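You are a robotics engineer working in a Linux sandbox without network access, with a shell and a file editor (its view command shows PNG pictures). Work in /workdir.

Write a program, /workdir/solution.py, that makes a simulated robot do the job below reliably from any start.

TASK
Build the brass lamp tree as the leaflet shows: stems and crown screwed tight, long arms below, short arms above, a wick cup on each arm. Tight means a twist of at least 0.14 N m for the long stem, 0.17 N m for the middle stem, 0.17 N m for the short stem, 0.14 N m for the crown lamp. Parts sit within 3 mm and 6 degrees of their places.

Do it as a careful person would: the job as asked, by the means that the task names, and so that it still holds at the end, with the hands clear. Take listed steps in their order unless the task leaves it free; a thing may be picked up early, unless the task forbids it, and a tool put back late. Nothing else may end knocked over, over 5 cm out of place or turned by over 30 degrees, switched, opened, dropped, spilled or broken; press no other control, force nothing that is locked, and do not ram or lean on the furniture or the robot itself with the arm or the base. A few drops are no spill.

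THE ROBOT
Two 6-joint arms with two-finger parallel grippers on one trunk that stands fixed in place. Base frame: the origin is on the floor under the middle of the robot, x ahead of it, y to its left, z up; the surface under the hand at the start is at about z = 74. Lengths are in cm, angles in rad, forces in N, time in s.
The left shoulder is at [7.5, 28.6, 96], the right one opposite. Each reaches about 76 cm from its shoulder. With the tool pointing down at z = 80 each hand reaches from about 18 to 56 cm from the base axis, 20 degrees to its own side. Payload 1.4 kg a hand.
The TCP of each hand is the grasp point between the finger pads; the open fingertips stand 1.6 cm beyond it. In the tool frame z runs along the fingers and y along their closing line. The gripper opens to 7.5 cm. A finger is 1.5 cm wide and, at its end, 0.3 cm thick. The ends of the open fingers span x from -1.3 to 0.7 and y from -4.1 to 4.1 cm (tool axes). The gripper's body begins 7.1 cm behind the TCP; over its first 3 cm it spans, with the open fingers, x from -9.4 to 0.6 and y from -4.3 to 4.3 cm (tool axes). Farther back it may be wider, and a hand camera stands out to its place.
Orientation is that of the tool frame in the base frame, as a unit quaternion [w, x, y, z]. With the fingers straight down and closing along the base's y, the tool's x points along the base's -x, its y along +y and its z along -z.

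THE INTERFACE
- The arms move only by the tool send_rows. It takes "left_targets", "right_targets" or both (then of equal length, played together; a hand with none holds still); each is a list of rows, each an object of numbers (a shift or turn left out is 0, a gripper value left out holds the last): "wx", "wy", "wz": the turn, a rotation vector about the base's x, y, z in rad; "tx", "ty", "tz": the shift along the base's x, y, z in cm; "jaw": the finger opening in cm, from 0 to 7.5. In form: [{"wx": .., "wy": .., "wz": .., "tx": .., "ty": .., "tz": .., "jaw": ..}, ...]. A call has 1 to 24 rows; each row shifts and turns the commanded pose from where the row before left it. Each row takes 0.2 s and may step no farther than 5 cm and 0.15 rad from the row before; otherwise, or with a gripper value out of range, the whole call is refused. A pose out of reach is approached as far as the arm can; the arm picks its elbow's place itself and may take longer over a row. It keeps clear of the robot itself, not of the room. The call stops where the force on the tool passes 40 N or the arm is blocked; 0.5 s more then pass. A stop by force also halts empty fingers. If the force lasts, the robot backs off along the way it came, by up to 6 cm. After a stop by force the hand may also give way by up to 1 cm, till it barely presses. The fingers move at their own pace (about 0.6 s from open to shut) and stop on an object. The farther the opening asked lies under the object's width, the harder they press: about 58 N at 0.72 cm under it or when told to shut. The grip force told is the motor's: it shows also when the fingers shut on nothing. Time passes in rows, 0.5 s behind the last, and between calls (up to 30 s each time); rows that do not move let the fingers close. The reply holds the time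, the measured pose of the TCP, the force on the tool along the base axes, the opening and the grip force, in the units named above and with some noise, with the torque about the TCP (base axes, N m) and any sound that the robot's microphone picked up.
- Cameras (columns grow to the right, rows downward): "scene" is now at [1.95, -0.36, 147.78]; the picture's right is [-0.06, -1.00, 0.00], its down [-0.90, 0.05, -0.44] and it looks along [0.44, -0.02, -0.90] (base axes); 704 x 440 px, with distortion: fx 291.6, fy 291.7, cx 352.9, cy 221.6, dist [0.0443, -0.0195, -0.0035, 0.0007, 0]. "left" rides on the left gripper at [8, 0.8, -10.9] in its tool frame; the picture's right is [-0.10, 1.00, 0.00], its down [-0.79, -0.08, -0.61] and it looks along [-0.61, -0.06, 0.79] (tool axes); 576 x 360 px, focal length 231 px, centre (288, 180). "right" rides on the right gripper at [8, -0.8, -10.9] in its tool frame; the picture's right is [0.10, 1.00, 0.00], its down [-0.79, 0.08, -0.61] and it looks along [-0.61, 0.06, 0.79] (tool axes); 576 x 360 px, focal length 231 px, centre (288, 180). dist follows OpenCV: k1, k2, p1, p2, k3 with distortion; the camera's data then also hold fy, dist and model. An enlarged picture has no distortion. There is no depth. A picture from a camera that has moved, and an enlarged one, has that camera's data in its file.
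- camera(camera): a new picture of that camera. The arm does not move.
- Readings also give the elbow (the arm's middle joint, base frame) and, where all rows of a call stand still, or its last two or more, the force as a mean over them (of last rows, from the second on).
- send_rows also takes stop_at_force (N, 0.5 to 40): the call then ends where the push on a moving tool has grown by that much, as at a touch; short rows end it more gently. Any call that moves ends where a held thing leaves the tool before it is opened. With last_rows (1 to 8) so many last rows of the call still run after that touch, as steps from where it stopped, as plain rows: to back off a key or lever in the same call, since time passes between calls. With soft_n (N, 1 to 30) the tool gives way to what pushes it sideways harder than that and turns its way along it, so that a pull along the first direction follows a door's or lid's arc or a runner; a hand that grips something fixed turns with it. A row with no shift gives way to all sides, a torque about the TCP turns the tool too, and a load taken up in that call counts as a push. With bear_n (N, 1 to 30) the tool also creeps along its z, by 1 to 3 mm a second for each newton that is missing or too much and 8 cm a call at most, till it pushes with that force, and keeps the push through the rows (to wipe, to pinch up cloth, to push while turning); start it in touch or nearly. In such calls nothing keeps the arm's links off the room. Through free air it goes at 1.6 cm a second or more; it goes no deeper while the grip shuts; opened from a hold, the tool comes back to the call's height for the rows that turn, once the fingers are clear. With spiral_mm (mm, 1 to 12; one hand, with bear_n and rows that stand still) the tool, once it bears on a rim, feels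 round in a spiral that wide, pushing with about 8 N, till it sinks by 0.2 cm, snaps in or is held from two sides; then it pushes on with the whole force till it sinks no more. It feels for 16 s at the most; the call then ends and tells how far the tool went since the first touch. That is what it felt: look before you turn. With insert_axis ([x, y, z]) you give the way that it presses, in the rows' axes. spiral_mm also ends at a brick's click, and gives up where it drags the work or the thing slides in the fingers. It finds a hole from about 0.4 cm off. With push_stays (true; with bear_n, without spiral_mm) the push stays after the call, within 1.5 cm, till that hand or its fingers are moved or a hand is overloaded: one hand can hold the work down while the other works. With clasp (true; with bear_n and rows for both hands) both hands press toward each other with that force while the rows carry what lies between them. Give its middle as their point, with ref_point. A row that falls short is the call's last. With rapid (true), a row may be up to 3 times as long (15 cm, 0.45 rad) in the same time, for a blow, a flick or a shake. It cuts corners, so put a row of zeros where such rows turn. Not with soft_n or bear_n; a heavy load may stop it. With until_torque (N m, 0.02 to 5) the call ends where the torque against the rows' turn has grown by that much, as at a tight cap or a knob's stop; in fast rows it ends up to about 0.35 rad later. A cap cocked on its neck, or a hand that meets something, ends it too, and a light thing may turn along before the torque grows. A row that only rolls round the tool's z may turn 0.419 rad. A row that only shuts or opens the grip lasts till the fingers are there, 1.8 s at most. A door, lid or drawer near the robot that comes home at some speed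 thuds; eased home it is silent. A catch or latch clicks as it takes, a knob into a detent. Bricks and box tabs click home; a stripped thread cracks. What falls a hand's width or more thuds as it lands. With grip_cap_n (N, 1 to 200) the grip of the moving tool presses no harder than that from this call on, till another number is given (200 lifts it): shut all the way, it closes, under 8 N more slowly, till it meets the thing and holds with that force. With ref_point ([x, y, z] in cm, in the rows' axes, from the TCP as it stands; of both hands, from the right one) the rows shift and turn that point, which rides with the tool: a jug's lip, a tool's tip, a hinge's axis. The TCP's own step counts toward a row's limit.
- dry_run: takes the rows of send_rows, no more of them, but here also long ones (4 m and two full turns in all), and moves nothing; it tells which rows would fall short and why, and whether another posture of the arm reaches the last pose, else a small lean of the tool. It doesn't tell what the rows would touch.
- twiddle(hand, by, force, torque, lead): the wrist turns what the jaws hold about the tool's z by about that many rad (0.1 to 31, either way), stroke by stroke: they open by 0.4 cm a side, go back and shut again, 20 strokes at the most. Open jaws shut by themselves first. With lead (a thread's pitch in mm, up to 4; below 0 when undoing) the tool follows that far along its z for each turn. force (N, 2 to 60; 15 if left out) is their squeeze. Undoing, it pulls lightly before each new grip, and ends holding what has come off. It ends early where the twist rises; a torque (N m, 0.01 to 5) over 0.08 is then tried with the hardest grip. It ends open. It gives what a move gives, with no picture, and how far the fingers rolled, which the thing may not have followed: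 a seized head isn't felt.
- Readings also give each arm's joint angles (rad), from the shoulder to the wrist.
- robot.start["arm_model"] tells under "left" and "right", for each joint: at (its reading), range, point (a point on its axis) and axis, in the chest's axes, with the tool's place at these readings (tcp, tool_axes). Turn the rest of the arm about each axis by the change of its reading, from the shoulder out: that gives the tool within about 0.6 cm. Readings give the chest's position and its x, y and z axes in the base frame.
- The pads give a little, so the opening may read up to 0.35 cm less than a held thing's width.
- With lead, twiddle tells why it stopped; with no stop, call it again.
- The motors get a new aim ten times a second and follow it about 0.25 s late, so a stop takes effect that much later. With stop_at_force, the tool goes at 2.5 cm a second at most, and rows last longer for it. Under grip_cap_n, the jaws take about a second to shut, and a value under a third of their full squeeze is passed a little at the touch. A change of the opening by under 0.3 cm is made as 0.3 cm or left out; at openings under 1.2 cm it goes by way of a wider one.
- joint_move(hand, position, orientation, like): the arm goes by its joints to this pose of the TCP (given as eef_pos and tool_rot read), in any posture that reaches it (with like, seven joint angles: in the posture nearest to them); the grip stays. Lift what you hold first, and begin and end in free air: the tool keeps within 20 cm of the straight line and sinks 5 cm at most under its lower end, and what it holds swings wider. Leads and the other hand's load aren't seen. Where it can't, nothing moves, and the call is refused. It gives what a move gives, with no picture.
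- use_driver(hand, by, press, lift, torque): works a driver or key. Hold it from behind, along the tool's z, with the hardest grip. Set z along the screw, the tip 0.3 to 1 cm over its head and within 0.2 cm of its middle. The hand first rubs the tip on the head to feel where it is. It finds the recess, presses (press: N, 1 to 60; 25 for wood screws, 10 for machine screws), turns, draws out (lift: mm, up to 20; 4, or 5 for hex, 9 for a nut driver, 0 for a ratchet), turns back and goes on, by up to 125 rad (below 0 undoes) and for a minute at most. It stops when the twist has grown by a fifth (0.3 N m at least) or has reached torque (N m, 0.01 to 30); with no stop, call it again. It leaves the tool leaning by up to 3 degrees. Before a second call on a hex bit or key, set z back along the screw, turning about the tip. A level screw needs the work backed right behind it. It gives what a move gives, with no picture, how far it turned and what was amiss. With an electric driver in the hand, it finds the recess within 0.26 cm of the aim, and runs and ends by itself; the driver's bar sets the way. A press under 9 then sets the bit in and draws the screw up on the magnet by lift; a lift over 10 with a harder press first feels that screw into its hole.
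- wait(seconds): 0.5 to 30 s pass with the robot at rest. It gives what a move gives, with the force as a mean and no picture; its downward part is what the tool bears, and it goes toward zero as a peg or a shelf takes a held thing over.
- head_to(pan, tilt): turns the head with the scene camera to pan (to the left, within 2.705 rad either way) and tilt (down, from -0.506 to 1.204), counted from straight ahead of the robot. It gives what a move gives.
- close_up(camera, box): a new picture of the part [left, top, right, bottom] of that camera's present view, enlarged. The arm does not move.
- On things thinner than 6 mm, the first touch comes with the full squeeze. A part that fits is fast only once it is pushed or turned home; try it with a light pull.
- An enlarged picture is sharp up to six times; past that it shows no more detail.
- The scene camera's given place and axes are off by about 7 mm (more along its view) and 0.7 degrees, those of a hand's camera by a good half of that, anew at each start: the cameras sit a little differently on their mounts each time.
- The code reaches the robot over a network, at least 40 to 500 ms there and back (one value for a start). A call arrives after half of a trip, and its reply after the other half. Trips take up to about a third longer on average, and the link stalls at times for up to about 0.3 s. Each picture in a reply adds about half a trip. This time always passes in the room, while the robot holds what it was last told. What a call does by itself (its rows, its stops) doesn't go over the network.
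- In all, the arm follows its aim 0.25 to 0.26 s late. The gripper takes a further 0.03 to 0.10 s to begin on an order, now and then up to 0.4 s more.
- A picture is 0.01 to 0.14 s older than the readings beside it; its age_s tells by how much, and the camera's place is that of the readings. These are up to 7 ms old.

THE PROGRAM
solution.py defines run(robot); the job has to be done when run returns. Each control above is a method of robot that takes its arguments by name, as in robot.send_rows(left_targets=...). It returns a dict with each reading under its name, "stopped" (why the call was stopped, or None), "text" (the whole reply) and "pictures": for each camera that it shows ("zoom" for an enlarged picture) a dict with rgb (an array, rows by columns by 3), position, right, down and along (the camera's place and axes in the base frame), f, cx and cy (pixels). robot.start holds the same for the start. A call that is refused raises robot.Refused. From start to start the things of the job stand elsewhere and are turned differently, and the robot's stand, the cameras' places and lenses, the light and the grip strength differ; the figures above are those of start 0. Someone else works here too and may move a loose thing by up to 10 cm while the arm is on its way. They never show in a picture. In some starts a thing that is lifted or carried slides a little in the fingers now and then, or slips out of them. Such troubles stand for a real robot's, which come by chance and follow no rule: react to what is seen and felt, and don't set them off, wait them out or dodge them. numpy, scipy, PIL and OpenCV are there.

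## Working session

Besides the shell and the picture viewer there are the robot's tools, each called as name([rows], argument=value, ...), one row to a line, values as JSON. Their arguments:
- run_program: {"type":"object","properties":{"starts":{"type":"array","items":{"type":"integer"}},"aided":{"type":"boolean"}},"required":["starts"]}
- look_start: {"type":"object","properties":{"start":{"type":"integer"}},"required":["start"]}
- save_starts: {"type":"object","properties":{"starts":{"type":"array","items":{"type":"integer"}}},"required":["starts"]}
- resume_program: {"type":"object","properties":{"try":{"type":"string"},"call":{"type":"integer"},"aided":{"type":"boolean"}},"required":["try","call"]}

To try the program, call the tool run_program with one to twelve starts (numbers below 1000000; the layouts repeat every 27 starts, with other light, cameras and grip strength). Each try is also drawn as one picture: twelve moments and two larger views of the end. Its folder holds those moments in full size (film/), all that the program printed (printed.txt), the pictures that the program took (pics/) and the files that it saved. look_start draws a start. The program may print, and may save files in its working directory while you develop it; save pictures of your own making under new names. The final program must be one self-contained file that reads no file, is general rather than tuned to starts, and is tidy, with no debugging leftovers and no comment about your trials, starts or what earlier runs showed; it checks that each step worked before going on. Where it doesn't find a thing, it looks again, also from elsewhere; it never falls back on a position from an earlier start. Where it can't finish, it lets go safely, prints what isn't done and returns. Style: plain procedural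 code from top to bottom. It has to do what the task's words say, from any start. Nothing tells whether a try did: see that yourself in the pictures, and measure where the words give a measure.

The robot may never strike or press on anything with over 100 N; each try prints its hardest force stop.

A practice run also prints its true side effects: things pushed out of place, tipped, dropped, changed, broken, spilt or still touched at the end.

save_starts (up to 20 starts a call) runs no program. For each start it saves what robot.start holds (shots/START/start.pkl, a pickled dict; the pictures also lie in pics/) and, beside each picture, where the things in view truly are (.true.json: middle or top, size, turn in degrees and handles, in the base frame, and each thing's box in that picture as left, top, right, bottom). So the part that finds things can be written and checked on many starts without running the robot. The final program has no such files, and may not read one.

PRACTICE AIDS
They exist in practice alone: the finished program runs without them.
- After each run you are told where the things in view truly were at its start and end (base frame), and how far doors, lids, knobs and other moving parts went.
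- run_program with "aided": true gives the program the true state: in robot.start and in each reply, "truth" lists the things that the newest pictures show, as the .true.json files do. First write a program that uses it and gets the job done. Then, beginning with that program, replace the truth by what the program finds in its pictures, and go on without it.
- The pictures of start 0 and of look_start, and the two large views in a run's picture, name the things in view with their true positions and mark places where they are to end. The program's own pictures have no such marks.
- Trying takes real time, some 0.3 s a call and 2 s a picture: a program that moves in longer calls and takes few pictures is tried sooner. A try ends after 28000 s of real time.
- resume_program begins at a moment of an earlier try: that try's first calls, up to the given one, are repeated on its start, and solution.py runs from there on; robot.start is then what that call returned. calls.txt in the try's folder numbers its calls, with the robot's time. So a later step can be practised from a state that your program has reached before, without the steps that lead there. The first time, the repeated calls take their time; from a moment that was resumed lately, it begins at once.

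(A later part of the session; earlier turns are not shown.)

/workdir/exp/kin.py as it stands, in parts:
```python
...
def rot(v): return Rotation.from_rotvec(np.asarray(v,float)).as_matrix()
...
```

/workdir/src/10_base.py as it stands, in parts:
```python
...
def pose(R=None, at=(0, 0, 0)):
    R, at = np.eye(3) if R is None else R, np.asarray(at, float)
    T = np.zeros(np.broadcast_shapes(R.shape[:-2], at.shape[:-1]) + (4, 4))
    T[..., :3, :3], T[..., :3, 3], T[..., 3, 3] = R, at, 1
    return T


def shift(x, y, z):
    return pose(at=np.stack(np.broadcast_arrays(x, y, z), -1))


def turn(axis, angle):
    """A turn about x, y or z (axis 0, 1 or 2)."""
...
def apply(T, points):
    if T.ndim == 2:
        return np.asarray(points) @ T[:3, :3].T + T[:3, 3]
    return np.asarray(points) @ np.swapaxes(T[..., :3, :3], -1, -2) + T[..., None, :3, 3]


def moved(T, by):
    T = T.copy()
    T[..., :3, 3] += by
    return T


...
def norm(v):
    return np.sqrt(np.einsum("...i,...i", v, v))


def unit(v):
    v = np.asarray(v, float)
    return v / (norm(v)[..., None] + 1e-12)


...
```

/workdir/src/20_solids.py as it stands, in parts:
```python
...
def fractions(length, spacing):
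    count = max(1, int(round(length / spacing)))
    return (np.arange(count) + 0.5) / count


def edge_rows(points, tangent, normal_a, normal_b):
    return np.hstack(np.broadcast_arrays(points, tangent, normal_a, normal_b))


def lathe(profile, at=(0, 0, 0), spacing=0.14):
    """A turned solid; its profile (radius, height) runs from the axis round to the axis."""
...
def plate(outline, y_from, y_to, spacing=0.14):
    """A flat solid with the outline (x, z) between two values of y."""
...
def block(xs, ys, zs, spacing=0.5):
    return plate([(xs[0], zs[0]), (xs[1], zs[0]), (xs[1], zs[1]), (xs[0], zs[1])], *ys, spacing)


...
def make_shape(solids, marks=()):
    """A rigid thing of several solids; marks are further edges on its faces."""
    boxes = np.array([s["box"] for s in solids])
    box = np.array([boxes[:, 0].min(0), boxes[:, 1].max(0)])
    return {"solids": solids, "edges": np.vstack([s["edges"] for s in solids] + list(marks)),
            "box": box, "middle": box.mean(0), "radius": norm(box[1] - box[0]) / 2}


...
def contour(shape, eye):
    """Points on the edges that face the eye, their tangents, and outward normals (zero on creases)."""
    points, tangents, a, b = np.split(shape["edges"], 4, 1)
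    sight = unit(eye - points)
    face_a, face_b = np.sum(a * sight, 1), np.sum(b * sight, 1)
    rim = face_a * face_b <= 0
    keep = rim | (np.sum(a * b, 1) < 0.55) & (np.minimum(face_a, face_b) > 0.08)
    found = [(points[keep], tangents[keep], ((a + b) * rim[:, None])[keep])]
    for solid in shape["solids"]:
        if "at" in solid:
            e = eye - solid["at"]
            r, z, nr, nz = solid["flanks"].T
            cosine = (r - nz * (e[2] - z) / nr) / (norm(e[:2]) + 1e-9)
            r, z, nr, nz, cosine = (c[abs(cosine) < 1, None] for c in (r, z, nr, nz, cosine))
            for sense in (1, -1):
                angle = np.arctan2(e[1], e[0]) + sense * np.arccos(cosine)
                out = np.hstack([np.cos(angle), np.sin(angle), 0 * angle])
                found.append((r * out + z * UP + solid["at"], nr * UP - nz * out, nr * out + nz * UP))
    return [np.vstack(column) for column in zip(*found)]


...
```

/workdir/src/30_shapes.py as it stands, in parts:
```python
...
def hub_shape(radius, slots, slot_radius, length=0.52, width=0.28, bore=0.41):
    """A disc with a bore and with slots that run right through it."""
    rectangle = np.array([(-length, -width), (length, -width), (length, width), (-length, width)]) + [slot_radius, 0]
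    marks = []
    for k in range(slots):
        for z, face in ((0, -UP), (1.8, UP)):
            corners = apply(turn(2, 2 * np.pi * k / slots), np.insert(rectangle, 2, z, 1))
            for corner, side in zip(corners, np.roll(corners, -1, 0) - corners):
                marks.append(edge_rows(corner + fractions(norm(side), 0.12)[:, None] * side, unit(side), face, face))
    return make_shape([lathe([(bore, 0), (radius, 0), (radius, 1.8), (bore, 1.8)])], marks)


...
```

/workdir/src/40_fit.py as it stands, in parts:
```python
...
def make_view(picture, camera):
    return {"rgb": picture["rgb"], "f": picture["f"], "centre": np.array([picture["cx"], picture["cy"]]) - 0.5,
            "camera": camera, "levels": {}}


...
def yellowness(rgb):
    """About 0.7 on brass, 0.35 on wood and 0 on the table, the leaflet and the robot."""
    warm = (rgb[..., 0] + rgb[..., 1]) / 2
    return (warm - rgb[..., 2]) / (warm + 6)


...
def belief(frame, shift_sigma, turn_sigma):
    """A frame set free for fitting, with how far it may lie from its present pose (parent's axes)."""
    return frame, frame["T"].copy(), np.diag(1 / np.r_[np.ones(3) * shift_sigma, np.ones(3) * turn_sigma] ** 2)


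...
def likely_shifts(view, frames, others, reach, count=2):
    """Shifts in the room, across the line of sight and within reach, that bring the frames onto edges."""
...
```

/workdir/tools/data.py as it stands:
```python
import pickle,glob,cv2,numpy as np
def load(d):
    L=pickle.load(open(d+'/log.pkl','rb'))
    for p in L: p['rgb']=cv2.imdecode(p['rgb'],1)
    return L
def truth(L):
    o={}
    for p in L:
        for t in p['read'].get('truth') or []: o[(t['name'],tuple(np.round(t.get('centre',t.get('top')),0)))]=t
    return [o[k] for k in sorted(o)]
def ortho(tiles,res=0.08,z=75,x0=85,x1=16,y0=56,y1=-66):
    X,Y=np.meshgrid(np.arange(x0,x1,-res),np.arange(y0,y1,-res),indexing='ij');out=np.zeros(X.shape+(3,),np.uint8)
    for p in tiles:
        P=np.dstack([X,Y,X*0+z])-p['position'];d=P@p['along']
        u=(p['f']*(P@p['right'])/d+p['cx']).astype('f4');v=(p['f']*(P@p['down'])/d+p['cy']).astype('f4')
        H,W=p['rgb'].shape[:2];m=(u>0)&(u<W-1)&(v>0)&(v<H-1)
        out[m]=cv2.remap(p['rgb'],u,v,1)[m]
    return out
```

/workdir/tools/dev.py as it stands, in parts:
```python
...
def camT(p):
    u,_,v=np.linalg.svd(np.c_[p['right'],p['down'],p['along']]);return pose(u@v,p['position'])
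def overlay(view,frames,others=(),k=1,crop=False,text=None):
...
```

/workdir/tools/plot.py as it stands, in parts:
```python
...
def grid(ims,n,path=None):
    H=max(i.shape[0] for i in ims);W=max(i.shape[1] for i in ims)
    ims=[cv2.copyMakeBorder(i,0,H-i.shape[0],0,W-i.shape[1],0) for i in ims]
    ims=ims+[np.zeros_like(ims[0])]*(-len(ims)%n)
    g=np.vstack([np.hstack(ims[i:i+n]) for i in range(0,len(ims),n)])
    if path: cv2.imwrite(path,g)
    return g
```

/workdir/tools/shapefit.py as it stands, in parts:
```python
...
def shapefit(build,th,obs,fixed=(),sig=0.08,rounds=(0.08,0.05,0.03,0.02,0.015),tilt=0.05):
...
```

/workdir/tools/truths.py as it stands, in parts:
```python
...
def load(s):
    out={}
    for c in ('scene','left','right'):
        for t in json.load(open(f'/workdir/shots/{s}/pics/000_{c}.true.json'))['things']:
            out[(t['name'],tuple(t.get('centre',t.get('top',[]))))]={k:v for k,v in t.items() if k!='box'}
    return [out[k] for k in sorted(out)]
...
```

View /workdir/pics/m.png

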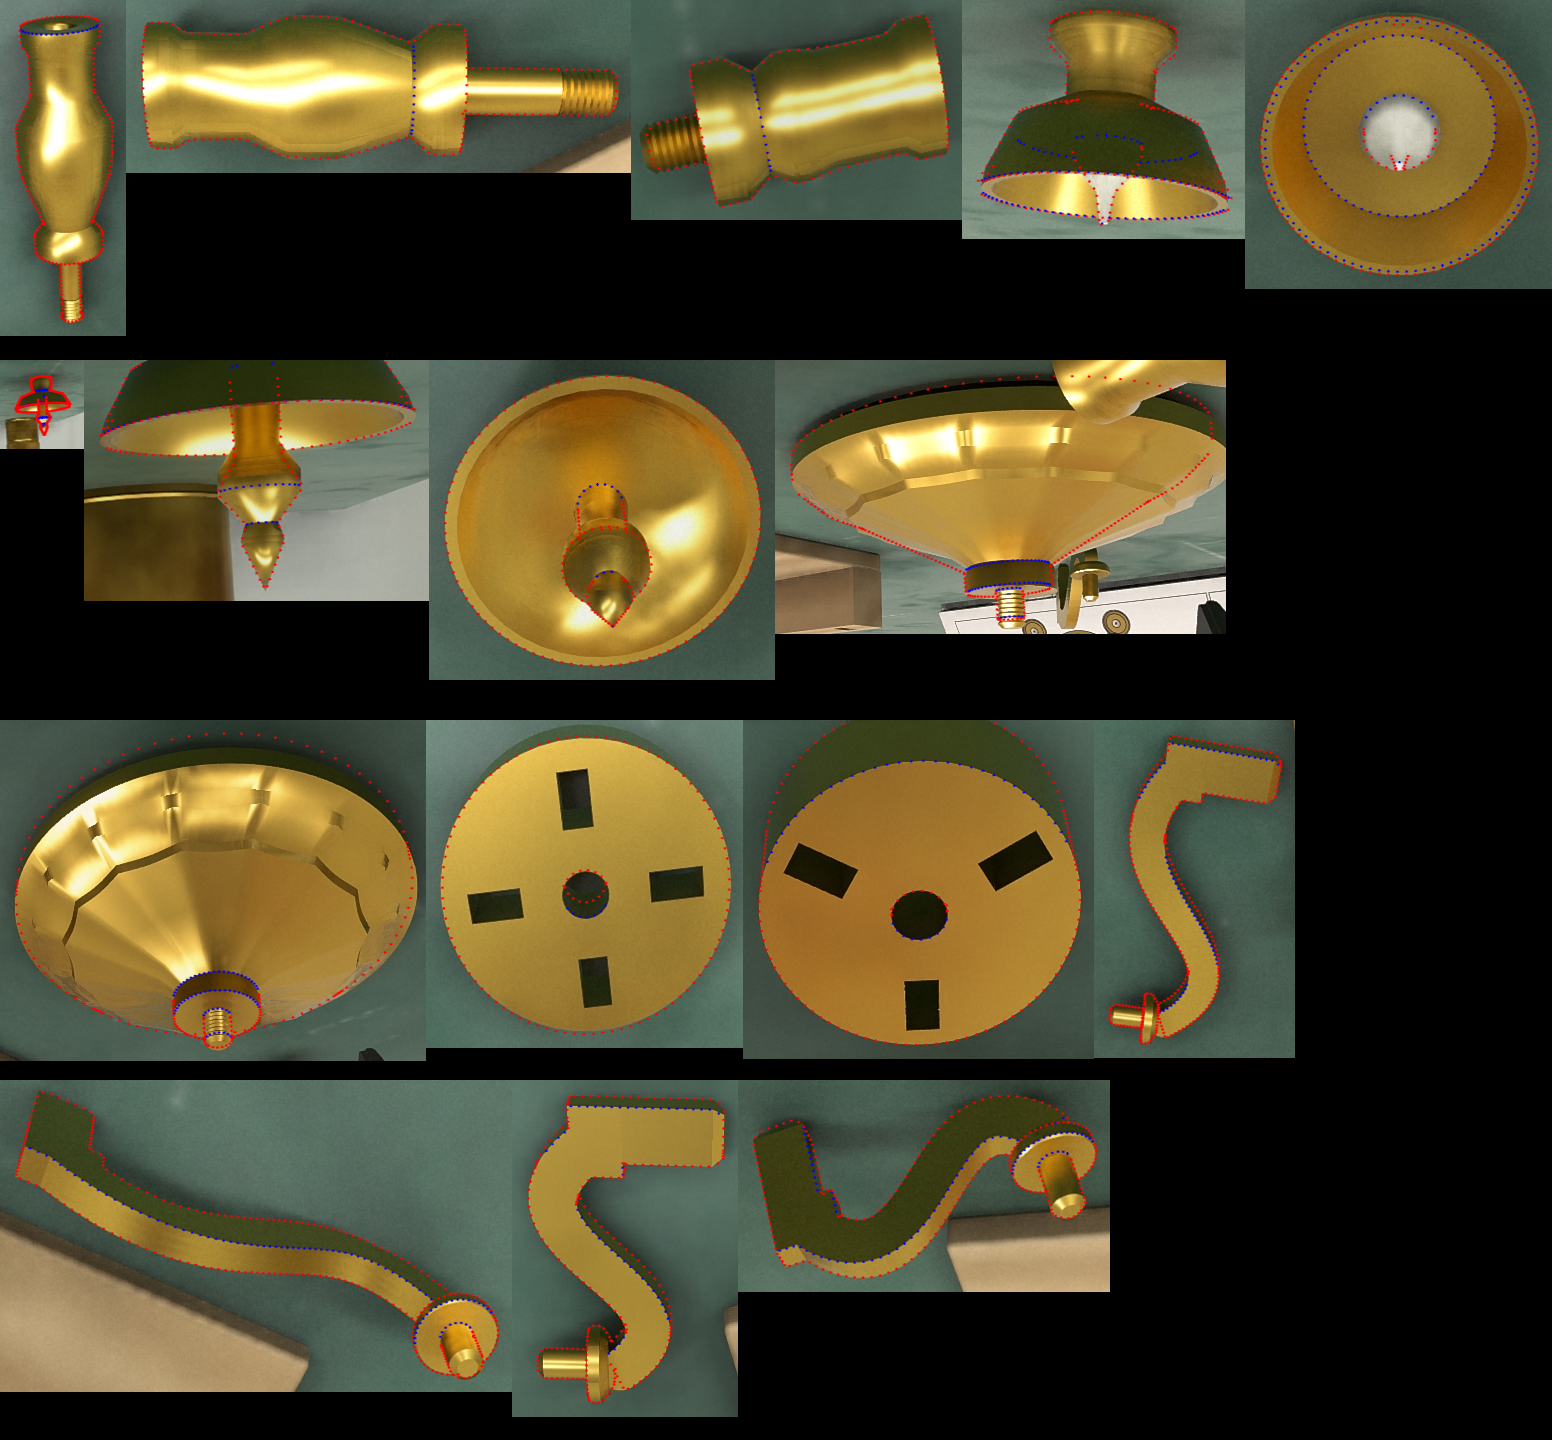

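View /workdir/start0/pics/000_scene.png

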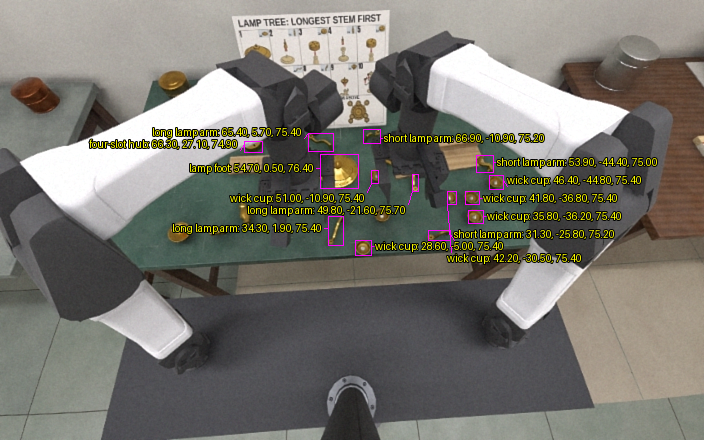

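```bash
cd /workdir && cp /tmp/a.py tools/fitshapes.py; cat tools/shapefit.py exp/e3.py; ls pics start0/pics shots/0 shots/0/pics; cat shots/0/pics/000_scene.true.json | head -c 3000
```

```text
exec(open('/workdir/tools/dev.py').read())
from scipy.spatial import cKDTree
def shapefit(build,th,obs,fixed=(),sig=0.08,rounds=(0.08,0.05,0.03,0.02,0.015),tilt=0.05):
    th=np.array(th,float);th0=th.copy();free=[i for i in range(len(th)) if i not in fixed];n=len(free)
    T0=[f['T'].copy() for v,f in obs]
    for sp in rounds:
        sh=build(th);M=[]
        for v,f in obs:
            f['shape']=sh;e=visible_edges(v,f,f.get('others',[]),2000);_,px,nr,g=edge_geometry(v,f,e);w=max(.8,sp*np.median(norm(g)))
            off,st=edge_candidates(v,px,nr,norm(e[2])>0,w);o=st**2*np.exp(-.5*(off/w)**2);k=o.argmax(1);i=np.arange(len(k));ok=o[i,k]>.04
            M.append(((px+nr*off[i,k][:,None])[ok],e[0][ok],e[1][ok],nr[ok],w))
        def res(sh,k,T):
            v,f=obs[k];m,P0,t0,n0,w=M[k];c=contour(sh,apply(inverse(f['T']),placed(v['camera'])[:3,3]))
            j=cKDTree(np.c_[c[0],abs(c[1])*.15]).query(np.c_[P0,abs(t0)*.15])[1]
            _,px,nr,_=edge_geometry(v,{'T':T},[a[j] for a in c]);return np.sum((m-px)*nr,1)*np.sign(np.sum(nr*n0,1))/w
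        r0=[res(sh,k,f['T']) for k,(v,f) in enumerate(obs)];r=np.concatenate(r0);J=np.zeros((len(r),n+6*len(obs)))
        for a,i in enumerate(free):
            t=th.copy();t[i]+=1e-5;s=build(t);J[:,a]=(np.concatenate([res(s,k,f['T']) for k,(v,f) in enumerate(obs)])-r)/1e-5
        o=0
        for k,(v,f) in enumerate(obs):
            for a in range(6): J[o:o+len(r0[k]),n+6*k+a]=(res(sh,k,nudged(f['T'],np.eye(6)[a]*1e-5))-r0[k])/1e-5
            o+=len(r0[k])
        w=1/(1+(r/.7)**2)*(abs(J[:,:n]).max(1)<400)
        pr=np.r_[[1/sig**2]*n,np.tile([.5,.5,.5,1/tilt**2,1/tilt**2,100],len(obs))];e=np.r_[(th-th0)[free],np.concatenate([difference(f['T'],T) for (v,f),T in zip(obs,T0)])]
        d=-np.linalg.solve(J.T@(J*w[:,None])+np.diag(pr),J.T@(w*r)+pr*e);th[free]+=d[:n]
        for k,(v,f) in enumerate(obs): f['T']=nudged(f['T'],d[n+6*k:][:6])
    for v,f in obs: f['shape']=build(th)
    return th
def run(robot):
    begin(robot)
    t0=time.time()
    P={h:np.array([SIDE[h]*1.5,0.0,1.55,1.3,0,0]) for h in SIDE}
    jboth(robot,P)
    robot.head_to(pan=0,tilt=1.0)
    p=shot(robot,'wide','scene')
    pts=np.array([[x,y,74] for x in (18,83) for y in (-64,54)])-p['position']
    u=p['f']*(pts@p['right'])/(pts@p['along'])+p['cx'];v=p['f']*(pts@p['down'])/(pts@p['along'])+p['cy']
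    w,h=144,90
    for y in np.linspace(v.min(),v.max()-h,3):
        for x in np.linspace(u.min(),u.max()-w,4): shot(robot,'tile','scene',[x,y,x+w,y+h])
    for h in SIDE:
        shot(robot,'park',h);shot(robot,'fingers',h,[178,110,398,248])
    for pan in (1.7,1.4,-1.7):
        robot.head_to(pan=pan,tilt=0.6);shot(robot,'truth','scene')
    rng=np.random.default_rng(int(abs(robot.start['left_eef_pos'][0])*100))
    for k in range(5):
        Q={}
        for h in SIDE:
            while True:
                T=pose(rot([rng.uniform(-.4,.4),-rng.uniform(-.2,.6),0])@rz(rng.uniform(-1.8,1.8))@ry(np.pi),[rng.uniform(33,55),SIDE[h]*rng.uniform(18,35),rng.uniform(86,92)])
                with np.errstate(all='ignore'): q=ik(h,T)
                if np.isfinite(q).all() and abs(q[3])<1.45 and abs(q[5])<1.95 and (T@[-4.4,0,-20,1])[1]*SIDE[h]>13: break
            Q[h]=q
        jboth(robot,Q);r=robot.wait(seconds=0.5)
        for h in SIDE: shot(robot,'hand',h)['q']=fuse(r,h)
    jboth(robot,{h:np.array([SIDE[h]*2.0,0.0,1.55,1.0,0,0]) for h in SIDE});robot.head_to(pan=0,tilt=-0.5)
    dump()
pics:
m.png
m2.png

shots/0:
pics
start.pkl

shots/0/pics:
000_left.json
000_left.png
000_left.true.json
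000_right.json
000_right.png
000_right.true.json
000_scene.json
000_scene.png
000_scene.true.json

start0/pics:
000_left.json
000_left.png
000_right.json
000_right.png
000_scene.json
000_scene.png
{"time_s": 0.0, "things": [{"name": "lamp foot", "centre": [54.7, 0.5, 76.4], "size": [12.0, 12.0, 4.8], "yaw": -87.0, "tilt": 0, "foot_top_z": [74.0, 78.8], "box": [320, 154, 358, 188]}, {"name": "four-slot hub", "centre": [66.3, 27.1, 74.9], "size": [5.2, 5.2, 1.8], "yaw": -12.0, "tilt": 0, "foot_top_z": [74.0, 75.8], "box": [244, 141, 262, 152]}, {"name": "long lamp arm", "centre": [65.4, 5.7, 75.4], "size": [8.6, 1.5, 3.6], "yaw": 54.0, "tilt": 6, "foot_top_z": [73.2, 77.6], "box": [308, 133, 333, 151]}, {"name": "wick cup", "centre": [51.0, -10.9, 75.4], "size": [4.0, 4.0, 2.9], "yaw": -21.0, "tilt": 0, "foot_top_z": [74.0, 76.9], "box": [371, 170, 378, 183]}, {"name": "long lamp arm", "centre": [34.3, 1.9, 75.4], "size": [8.6, 1.5, 3.6], "yaw": 154.0, "tilt": 6, "foot_top_z": [73.2, 77.6], "box": [328, 216, 343, 245]}, {"name": "wick cup", "centre": [46.4, -44.8, 75.4], "size": [4.0, 4.0, 2.9], "yaw": 95.0, "tilt": 0, "foot_top_z": [74.0, 76.9], "box": [489, 175, 503, 189]}, {"name": "long lamp arm", "centre": [49.8, -21.6, 75.7], "size": [8.6, 1.5, 3.6], "yaw": -178.0, "tilt": 14, "foot_top_z": [72.9, 78.4], "box": [412, 174, 418, 191]}, {"name": "wick cup", "centre": [28.6, -5.0, 75.4], "size": [4.0, 4.0, 2.9], "yaw": 0.0, "tilt": 0, "foot_top_z": [74.0, 76.9], "box": [355, 240, 371, 255]}, {"name": "long lamp arm", "centre": [55.9, -16.0, 75.0], "size": [8.6, 1.5, 3.6], "yaw": 85.0, "tilt": 90, "foot_top_z": [74.3, 75.8]}, {"name": "wick cup", "centre": [35.8, -36.2, 75.4], "size": [4.0, 4.0, 2.9], "yaw": -179.0, "tilt": 0, "foot_top_z": [74.0, 76.9], "box": [468, 210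, 483, 223]}, {"name": "three-slot hub", "centre": [57.4, 11.0, 74.9], "size": [4.8, 4.8, 1.8], "yaw": -90.0, "tilt": 0, "foot_top_z": [74.0, 75.8]}, {"name": "short lamp arm", "centre": [31.3, -25.8, 75.2], "size": [5.8, 1.5, 3.6], "yaw": 101.0, "tilt": 15, "foot_top_z": [72.7, 77.6], "box": [428, 230, 450, 240]}, {"name": "wick cup", "centre": [41.8, -36.8, 75.4], "size": [4.0, 4.0, 2.9], "yaw": 92.0, "tilt": 0, "foot_top_z": [74.0, 76.9], "box": [465, 191, 479, 204]}, {"name": "short lamp arm", "centre": [66.9, -10.9, 75.2], "size": [5.8, 1.5, 3.6], "yaw": -57.0, "tilt": 15, "foot_top_z": [72.7, 77.6], "box": [363, 129, 380, 143]}, {"name": "wick cup", "centre": [42.2, -30.5, 75.4], "size": [4.0, 4.0, 2.9], "yaw": 32.0, "tilt": 0, "foot_top_z": [74.0, 76.9], "box": [447, 191, 456, 204]}, {"name": "short lamp arm", "centre": [53.9, -44.4, 75.0], "size": [5.8, 1.5, 3.6], "yaw": -144.0, "tilt": 90, "foot_top_z": [74.3, 75.8], "box": [476, 155, 493, 172]}]}
```

```bash
cd /workdir && python - <<'E'
s=open('src/30_shapes.py').read()
s=s.replace("""                marks.append(edge_rows(corner + fractions(norm(side), 0.12)[:, None] * side, unit(side), face, face))""","""                points = corner + fractions(norm(side), 0.1)[:, None] * side
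                marks.append(edge_rows(points, unit(side), face, np.cross(UP, unit(side))))""")
open('src/30_shapes.py','w').write(s)
a=open('tools/fitshapes.py').read().split('\n')
head='\n'.join(a[:[i for i,l in enumerate(a) if l.startswith('prof([')][0]])
open('tools/fitshapes_head.py','w').write(head+'''
def show(path='/workdir/pics/m.png'):
    rows=[[]]
    for i in ims:
        if sum(j.shape[1] for j in rows[-1])+i.shape[1]>1600: rows.append([])
        rows[-1].append(cv2.copyMakeBorder(i,0,max(j.shape[0] for j in ims)-i.shape[0],0,0,0))
    grid([np.hstack(r) for r in rows],1,path)
''')
E
cat > /tmp/a.py <<'E'
exec(open('/workdir/tools/fitshapes_head.py').read())
print(list(P))
for r,n,views in ((2.6,4,[('hub4',[42.8,24.7,74.9]),('hub4s',[42.8,24.7,74.9])]),(2.4,3,[('hub3',[55.5,23.1,74.9]),('hub3t',[37.1,13.2,74.9])])):
    b=lambda t:hub_shape(r,n,*t);p=[1.65,.5,.28,.41];obs=[init(t,b(p),c,[turn(2,y) for y in np.arange(0,2.1,.15)]) for t,c in views]
    for o in obs: print(n,shapefit(b,p,[o],tilt=.2))
    ims.extend(overlay(v,[f],crop=15) for v,f in obs)
prof([(6,0),(6,.4),(5.4,1.0),(4.6,1.5),(1.2,3.3),(1.2,4),(.38,4),(.38,4.7),(.3,4.8)],[6],[('foots',[57.5,-5,76.4],up),('foott',[57.5,-5,76.4],up)])
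show()
E
timeout 500 python /tmp/a.py
```

```text
['larm_w', 'larm', 'cups_w', 'cups', 'cupt_w', 'cupt', 'sarmu_w', 'sarmu', 'larmu_w', 'larmu', 'long_w', 'long', 'mid_w', 'mid', 'hub4_w', 'hub4', 'hub4s_w', 'hub4s', 'crownt_w', 'crownt', 'sarm_w', 'sarm', 'foots_w', 'foots', 'foott_w', 'foott', 'hub3_w', 'hub3', 'short_w', 'short', 'crowns_w', 'crowns', 'hub3t_w', 'hub3t', 'wide', 'grip0', 'fing0', 'grip1', 'grip2', 'grip3', 'fing3', 'grip4', 'grip5', 'grip6', 'fing6', 'grip7']
4 [1.642 0.482 0.264 0.418]
4 [1.638 0.472 0.264 0.415]
3 [1.633 0.474 0.267 0.418]
3 [1.641 0.469 0.264 0.418]
foots [(6.0, 0.0), (6.0, 0.45), (5.36, 0.97), (4.58, 1.49), (1.26, 3.31), (1.26, 3.95), (0.4, 3.95), (0.4, 4.7), (0.39, 4.78)]
```

View /workdir/pics/m.png

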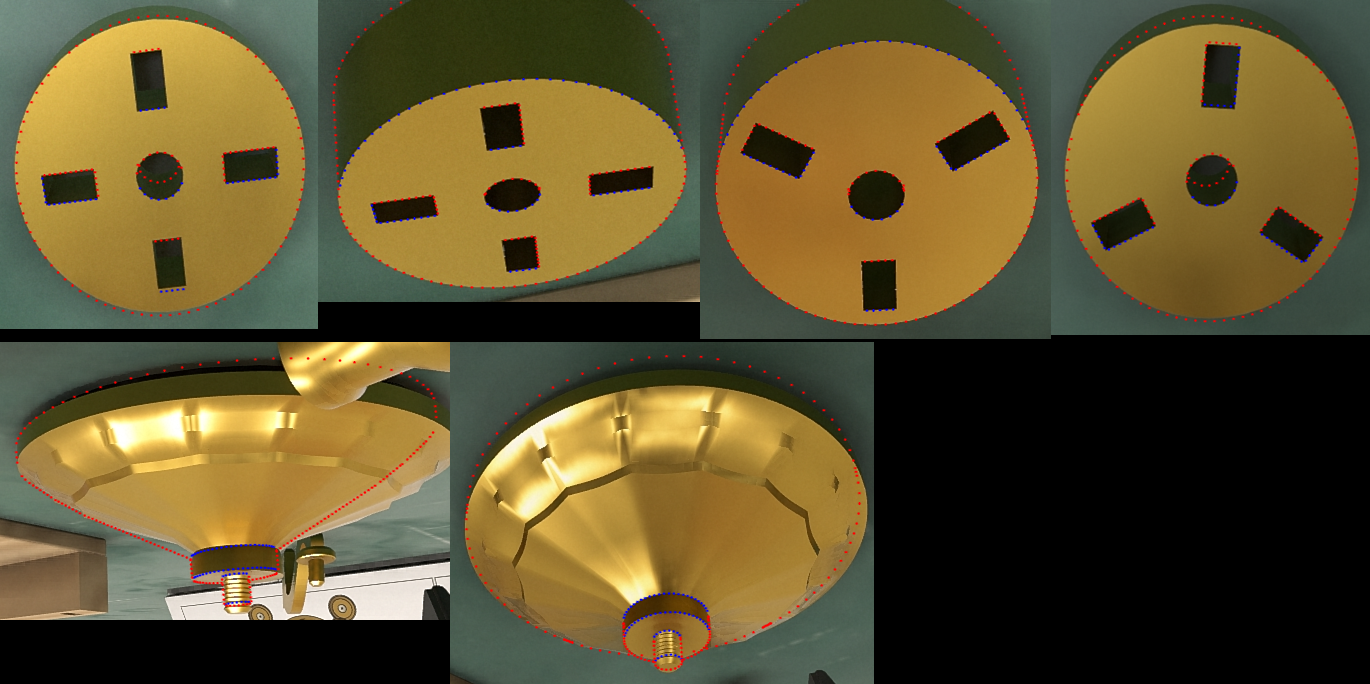

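```bash
cd /workdir && cat > /tmp/a.py <<'E'
exec(open('/workdir/tools/fitshapes_head.py').read())
rng=np.random.default_rng(0)
def init(tag,sh,c,Rs):
    v=make_view(P[tag],{'T':camT(P[tag])});best=[]
    for k in range(60):
        R=pose(rot(rng.normal(size=3)*.06))
        f={'shape':sh,'T':moved(R,np.array(c)-apply(R,sh['middle'])+rng.normal(size=3)*1.0)}
        f['T']=moved(f['T'],likely_shifts(v,[f],[],3.5)[0])
        s,n,_=fit([(v,f)],[belief(f,2,[.1,.1,.2])],spreads=(.3,.2,.15,.1,.07,.04));best.append((s[0],f))
    print(sorted(round(b[0],2) for b in best)[-8:])
    return v,max(best,key=lambda b:b[0])[1]
prof([(6,0),(6,.6),(5.5,1.1),(4.6,1.5),(4.0,1.55),(2.0,2.55),(1.2,3.2),(1.2,3.8),(.38,3.8),(.38,4.7),(.3,4.8)],[6],[('foots',[57.5,-5,76.4],up),('foott',[57.5,-5,76.4],up)])
ims=[cv2.resize(i,None,fx=1.7,fy=1.7) for i in ims]
show()
E
timeout 500 python /tmp/a.py
```

```text
[np.float64(0.56), np.float64(0.56), np.float64(0.56), np.float64(0.56), np.float64(0.56), np.float64(0.57), np.float64(0.57), np.float64(0.57)]
[np.float64(0.47), np.float64(0.47), np.float64(0.48), np.float64(0.48), np.float64(0.49), np.float64(0.49), np.float64(0.51), np.float64(0.51)]
foots [(6.0, 0.0), (6.0, 0.7), (5.53, 1.06), (4.57, 1.42), (3.98, 1.54), (1.93, 2.5), (1.26, 3.15), (1.26, 3.75), (0.37, 3.75), (0.37, 4.69), (0.27, 4.76)]
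```

View /workdir/pics/m.png

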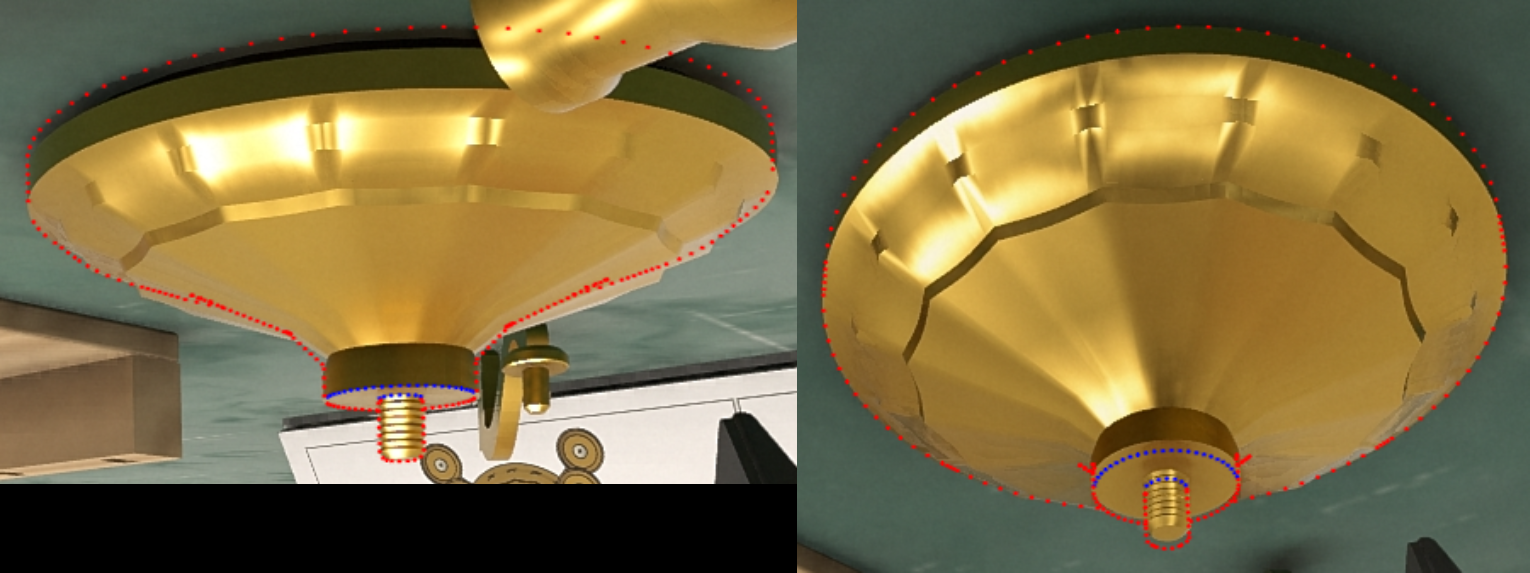

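```bash
cd /workdir && cat > /tmp/a.py <<'E'
exec(open('/workdir/tools/dev.py').read())
L=load('runs/007_start12');t=[p for p in L if p['tag']=='tile']
cv2.imwrite('pics/m.png',ortho(t,res=0.075)[...,::-1])
for x in truth(L): print(x['name'],x.get('centre'),x.get('size'),x.get('yaw'),x.get('tilt'))
E
timeout 500 python /tmp/a.py
```

```text
crown lamp [44.1, 45.9, 76.7] [5.6, 5.3, 5.5] -82.0 0
four-slot hub [50.4, 4.7, 74.9] [5.2, 5.2, 1.8] -165.0 0
lamp foot [58.7, 17.1, 76.4] [12.0, 12.0, 4.8] -107.0 0
long lamp arm [56.6, -24.5, 74.7] [8.6, 1.5, 3.6] -106.0 71
long lamp arm [67.2, -34.1, 75.4] [8.6, 1.5, 3.6] -99.0 6
long lamp arm [72.2, 0.6, 75.4] [8.6, 1.5, 3.6] -138.0 6
long lamp arm [73.5, -29.9, 75.4] [8.6, 1.5, 3.6] -34.0 6
long stem [54.1, 40.3, 75.4] [2.8, 2.8, 9.2] 125.0 90
middle stem [73.3, 35.3, 75.2] [2.4, 2.4, 8.2] -73.0 93
peg board [61.5, 38.0, 75.0] [17.0, 6.0, 2.0] -80.0 0
short lamp arm [41.0, -31.3, 75.2] [5.8, 1.5, 3.6] -102.0 15
short lamp arm [53.1, -6.2, 75.2] [5.8, 1.5, 3.6] 158.0 15
short lamp arm [55.9, -35.0, 75.2] [5.8, 1.5, 3.6] 22.0 15
short stem [50.2, 51.0, 75.1] [2.2, 2.2, 4.6] -140.0 87
slotted board [62.5, -17.0, 75.6] [28.0, 9.0, 3.2] -90.0 0
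three-slot hub [41.3, 34.9, 74.9] [4.8, 4.8, 1.8] -121.0 0
wick cup [36.8, -11.6, 75.4] [4.0, 4.0, 2.9] 172.0 0
wick cup [38.2, -18.2, 75.4] [4.0, 4.0, 2.9] -139.0 0
wick cup [43.1, 13.8, 75.4] [4.0, 4.0, 2.9] -34.0 0
wick cup [44.9, -6.0, 75.4] [4.0, 4.0, 2.9] 35.0 0
wick cup [47.3, -25.6, 75.4] [4.0, 4.0, 2.9] 6.0 0
wick cup [48.3, -13.2, 75.4] [4.0, 4.0, 2.9] 87.0 0
wick cup [73.6, -18.2, 75.4] [4.0, 4.0, 2.9] -158.0 0
```

View /workdir/pics/m.png

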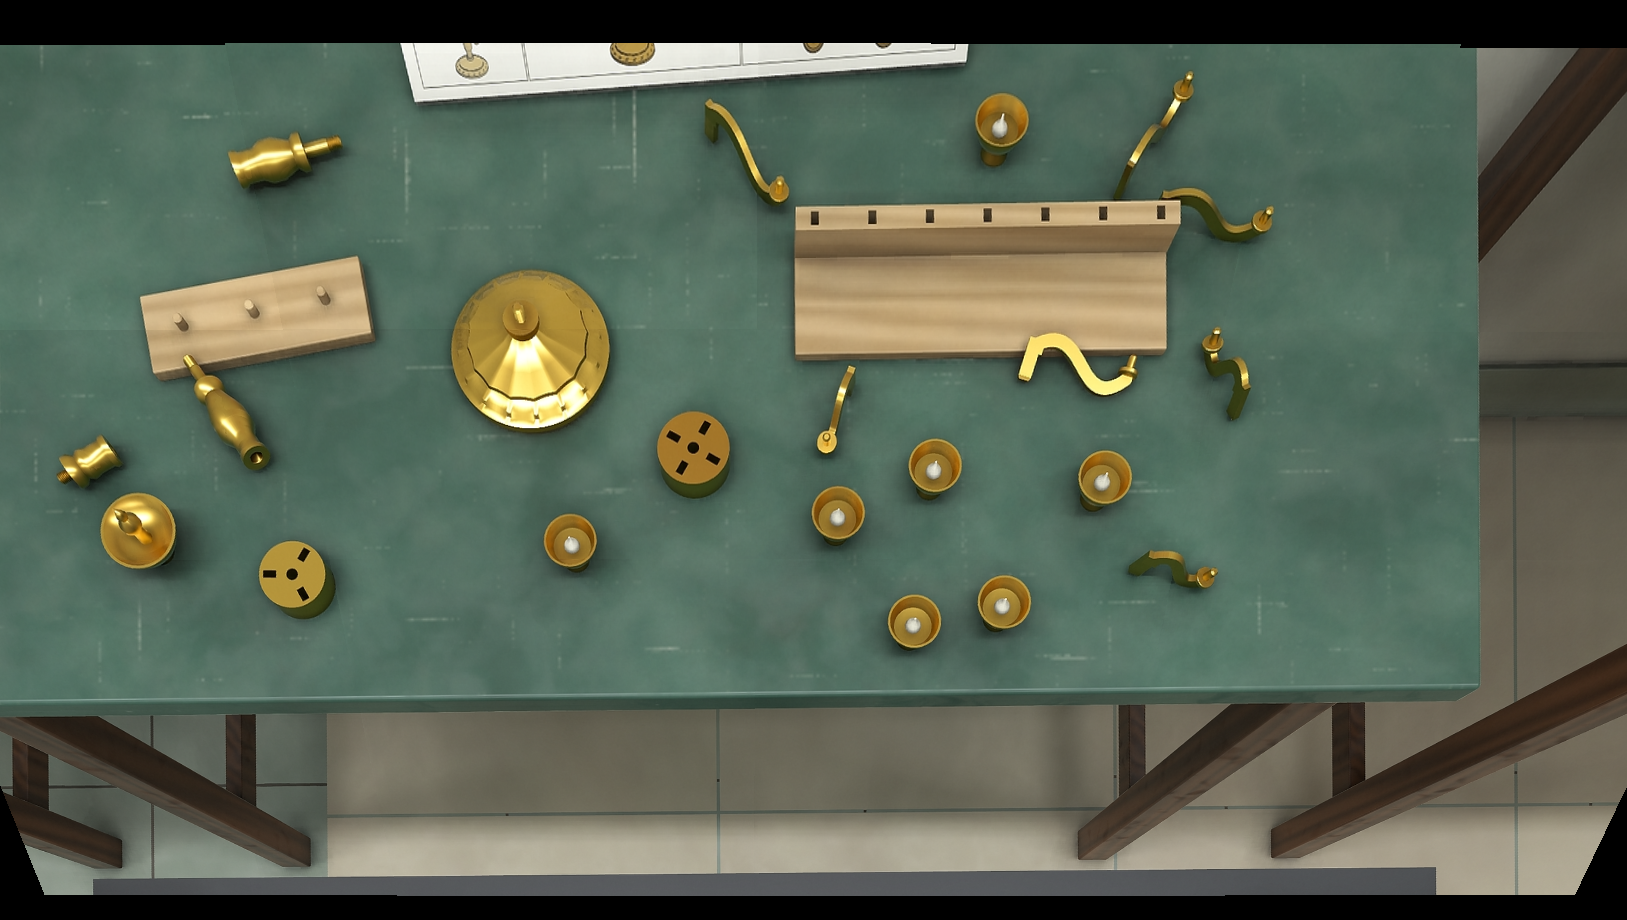

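```bash
cd /workdir && cat > src/30_shapes.py <<'E'
# ---------------------------------------------------------------- the kit, in cm

def turned(*profile):
    return make_shape([lathe([(0, profile[0][1]), *profile, (0, profile[-1][1])])])


def slot_marks(T, length=0.473, width=0.265):
    """The edges of a slot's mouth round the origin of T, in a face that looks along its z."""
    corners = apply(T, [(-length, -width, 0), (length, -width, 0), (length, width, 0), (-length, width, 0)])
    return [edge_rows(corner + fractions(norm(side), 0.1)[:, None] * side, unit(side), T[:3, 2],
                      np.cross(T[:3, 2], unit(side))) for corner, side in zip(corners, np.roll(corners, -1, 0) - corners)]


def hub_shape(radius, slots, bore=0.417):
    """A disc with a bore and with slots that run right through it."""
    mouths = [turn(2, 2 * np.pi * k / slots) @ shift(SLOT_RADIUS, 0, 0) @ face
              for k in range(slots) for face in (shift(0, 0, HUB_HEIGHT), turn(0, np.pi))]
    return make_shape([lathe([(bore, 0), (radius, 0), (radius, HUB_HEIGHT), (bore, HUB_HEIGHT)])],
                      [mark for mouth in mouths for mark in slot_marks(mouth)])


def arm_shape(reach, under, over, half=0.25, tab=0.46, deep=1.72, disc=0.85, pin=0.295, top=1.85):
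    """A flat S with a tab that points down under the origin, and a pin that points up at x = reach."""
    def curve(points):
        run = np.r_[0, np.cumsum(norm(np.diff(points, axis=0)))]
        return CubicSpline(run, points)(np.linspace(0, run[-1], int(reach * 4)))

    root = [(-tab, 0.9), (-tab, 0.17 - deep), (0.12 - tab, -deep), (tab - 0.12, -deep), (tab, 0.17 - deep), (tab, 0),
            (under[0][0], 0)]
    holder = [(0, disc - 0.45), (0.42, disc - 0.45), (0.75, disc - 0.22), (0.75, disc), (pin, disc), (pin, top - 0.1),
              (pin - 0.1, top), (0, top)]
    return make_shape([plate([*root, *curve(under), *curve(over)], -half, half), lathe(holder, (reach, 0, 0), 0.1)])


def rack_shape(base=0.6, rail=1.6, pitch=4.2):
    marks = [m for k in range(-3, 4) for m in slot_marks(shift(4.5 - rail / 2, k * pitch, 3.2), 0.5, 0.3)]
    return make_shape([plate([(-4.5, 0), (4.5, 0), (4.5, 3.2), (4.5 - rail, 3.2), (4.5 - rail, base), (-4.5, base)],
                             -14, 14, 0.3)], marks)


def peg_board_shape(base=0.8, pitch=5.4, peg=0.3):
    pegs = [lathe([(0, base), (peg, base), (peg, 2), (0, 2)], (0, k * pitch, 0)) for k in (-1, 0, 1)]
    return make_shape([block((-3, 3), (-8.5, 8.5), (0, base), 0.3), *pegs])


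SLOT_RADIUS, HUB_HEIGHT = 1.64, 1.8
SHAPES = {
    "foot": turned((5.8, 0), (6, 0.2), (6, 0.75), (5.5, 1.15), (4.3, 1.7), (2.0, 2.6), (1.26, 3.2), (1.26, 3.8),
                   (0.38, 3.8), (0.38, 4.7), (0.3, 4.8)),
    "long stem": turned((1.06, 0), (1.06, 0.4), (0.89, 0.66), (0.9, 1.73), (1.4, 2.6), (1.41, 3.42), (1.33, 4.04),
                        (0.77, 5.6), (1.1, 6.02), (1.1, 6.5), (0.39, 6.5), (0.39, 9.1), (0.3, 9.2)),
    "middle stem": turned((1.06, 0), (1.06, 0.37), (0.89, 0.67), (0.88, 1.6), (1.16, 2.31), (1.2, 2.9), (1.15, 3.46),
                          (0.79, 4.6), (1.1, 5.0), (1.1, 5.5), (0.39, 5.5), (0.39, 8.1), (0.3, 8.2)),
    "short stem": turned((1.06, 0), (1.06, 0.37), (0.9, 0.67), (0.9, 1.32), (1.02, 2.35), (0.8, 2.78), (1.1, 3.2),
                         (1.1, 3.7), (0.38, 3.7), (0.38, 4.5), (0.3, 4.6)),
    "four-slot hub": hub_shape(2.6, 4),
    "three-slot hub": hub_shape(2.4, 3),
    "long arm": arm_shape(7.4, [(0.73, 0.48), (1.27, 0.72), (1.92, 0.78), (2.8, 0.41), (3.87, -0.37), (4.8, -0.95),
                                (5.64, -1.17), (6.54, -0.99), (7.33, -0.44), (7.85, 0.13)],
                          [(6.98, 0.46), (6.43, -0.06), (5.59, -0.29), (4.53, 0.21), (3.42, 1.04), (2.5, 1.52),
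                           (1.75, 1.66), (0.79, 1.47), (-0.09, 0.93)]),
    "short arm": arm_shape(4.6, [(0.72, 0.56), (0.94, 0.75), (1.21, 0.86), (1.61, 0.68), (2.23, 0.1), (2.95, -0.56),
                                 (3.7, -0.79), (4.36, -0.59), (5.03, 0.13)],
                           [(4.26, 0.47), (3.99, 0.18), (3.7, 0.05), (3.2, 0.32), (2.53, 1.0), (1.81, 1.56),
                            (1.15, 1.7), (0.45, 1.44), (-0.09, 0.91)]),
    "crown": turned((1.01, 0), (1.01, 0.49), (0.92, 1.22), (2.22, 1.74), (2.8, 2.8), (2.65, 2.8), (2.08, 1.91),
                    (0.42, 1.73), (0.42, 3.29), (0.77, 3.82), (0.28, 4.4), (0.39, 4.71), (0.02, 5.5)),
    "cup": turned((0.98, 0), (0.98, 0.24), (0.69, 0.52), (0.69, 1.19), (1.45, 1.43), (2.0, 2.52), (1.88, 2.52),
                  (1.43, 1.71), (0.54, 1.71), (0.54, 1.94), (0.14, 2.46), (0.06, 2.92)),
    "rack": rack_shape(),
    "peg board": peg_board_shape(),
}

# The ways each kind may lie on a table, as degrees about its own x and then its own y.
RESTS = {"foot": [(0, 0)], "long stem": [(0, 96), (0, 0)], "middle stem": [(0, 92), (0, 0)],
         "short stem": [(0, 88), (0, 0)], "four-slot hub": [(0, 0), (0, 90)], "three-slot hub": [(0, 0), (0, 90)],
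         "long arm": [(0, 6), (90, -4), (-90, -4), (180, -2)], "short arm": [(0, 15), (90, -6), (-90, -6), (180, -2)],
         "crown": [(0, 0), (0, 57), (0, 135)], "cup": [(0, 0), (0, 68), (0, 174)], "rack": [(0, 0)],
         "peg board": [(0, 0)]}


E
sed -i 's/np.sum(a \* b, 1) < 0.55/np.sum(a * b, 1) < 0.7/' src/20_solids.py
cat > /tmp/a.py <<'E'
exec(open('/workdir/tools/dev.py').read())
ims=[]
for d in sorted(glob.glob('runs/00[67]_*')):
    L=load(d);t=[p for p in L if p['tag']=='tile']
    im=ortho(t,res=0.13,x0=80,x1=30,y0=20,y1=-45);y=yellowness(im.astype('f4'))
    print(d,[round(p['f'],1) for p in t[:3]],np.median(im.reshape(-1,3),0),np.ptp([p['position'] for p in t],axis=0),np.ptp([p['along'] for p in t],axis=0)*1000,[tuple(np.median(p['rgb'].reshape(-1,3),0).astype(int).tolist()) for p in t[4:8]])
    ims.append(im[...,::-1])
grid(ims[:12],4,'pics/m.png')
E
timeout 500 python /tmp/a.py
```

```text
runs/006_start0 [1435.9, 1430.6, 1435.9] [ 82. 104.  90.] [0. 0. 0.] [0. 0. 0.] [(82, 106, 94), (83, 105, 92), (84, 106, 93), (84, 102, 89)]
runs/006_start5 [1480.3, 1474.4, 1480.3] [78. 98. 77.] [0. 0. 0.] [0. 0. 0.] [(76, 99, 80), (76, 96, 76), (78, 98, 79), (75, 91, 73)]
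runs/007_start1 [1472.6, 1465.4, 1471.2] [ 82. 106.  88.] [0. 0. 0.] [0. 0. 0.] [(82, 108, 91), (82, 106, 89), (85, 109, 91), (81, 104, 88)]
runs/007_start10 [1354.0, 1350.0, 1354.0] [ 85. 110.  95.] [0. 0. 0.] [0. 0. 0.] [(85, 113, 100), (85, 111, 95), (90, 114, 98), (85, 109, 96)]
runs/007_start11 [1441.4, 1434.4, 1440.2] [ 84. 105.  86.] [0. 0. 0.] [0. 0. 0.] [(85, 108, 91), (85, 106, 87), (86, 108, 90), (83, 97, 80)]
runs/007_start12 [1394.5, 1389.3, 1394.5] [ 83. 108.  93.] [0. 0. 0.] [0. 0. 0.] [(82, 109, 95), (85, 109, 95), (83, 109, 94), (84, 99, 84)]
runs/007_start13 [1603.6, 1597.0, 1603.6] [ 80. 103.  87.] [0. 0. 0.] [0. 0. 0.] [(79, 104, 89), (80, 104, 87), (81, 105, 89), (80, 99, 85)]
runs/007_start2 [1519.9, 1513.9, 1518.6] [ 92. 118.  99.] [0. 0. 0.] [0. 0. 0.] [(95, 122, 103), (94, 120, 101), (95, 122, 104), (94, 117, 99)]
runs/007_start3 [1397.8, 1392.6, 1399.0] [ 87. 112.  96.] [0. 0. 0.] [0. 0. 0.] [(88, 114, 100), (88, 113, 97), (88, 113, 98), (87, 105, 91)]
runs/007_start4 [1611.1, 1603.0, 1608.2] [ 81. 103.  89.] [0. 0. 0.] [0. 0. 0.] [(79, 103, 92), (79, 102, 88), (83, 106, 92), (78, 100, 88)]
runs/007_start6 [1673.8, 1666.8, 1673.8] [ 85. 108.  91.] [0. 0. 0.] [0. 0. 0.] [(85, 110, 96), (84, 108, 90), (89, 112, 97), (83, 106, 92)]
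runs/007_start7 [1428.2, 1421.3, 1427.0] [ 88. 108.  91.] [0. 0. 0.] [0. 0. 0.] [(89, 112, 96), (89, 109, 92), (90, 110, 93), (89, 109, 93)]
runs/007_start8 [1373.8, 1368.2, 1372.6] [ 81. 103.  89.] [0. 0. 0.] [0. 0. 0.] [(81, 106, 94), (81, 105, 91), (83, 106, 92), (81, 103, 90)]
runs/007_start9 [1432.0, 1427.4, 1432.0] [ 86. 118. 103.] [0. 0. 0.] [0. 0. 0.] [(87, 121, 108), (88, 120, 105), (89, 122, 107), (87, 114, 101)]
```

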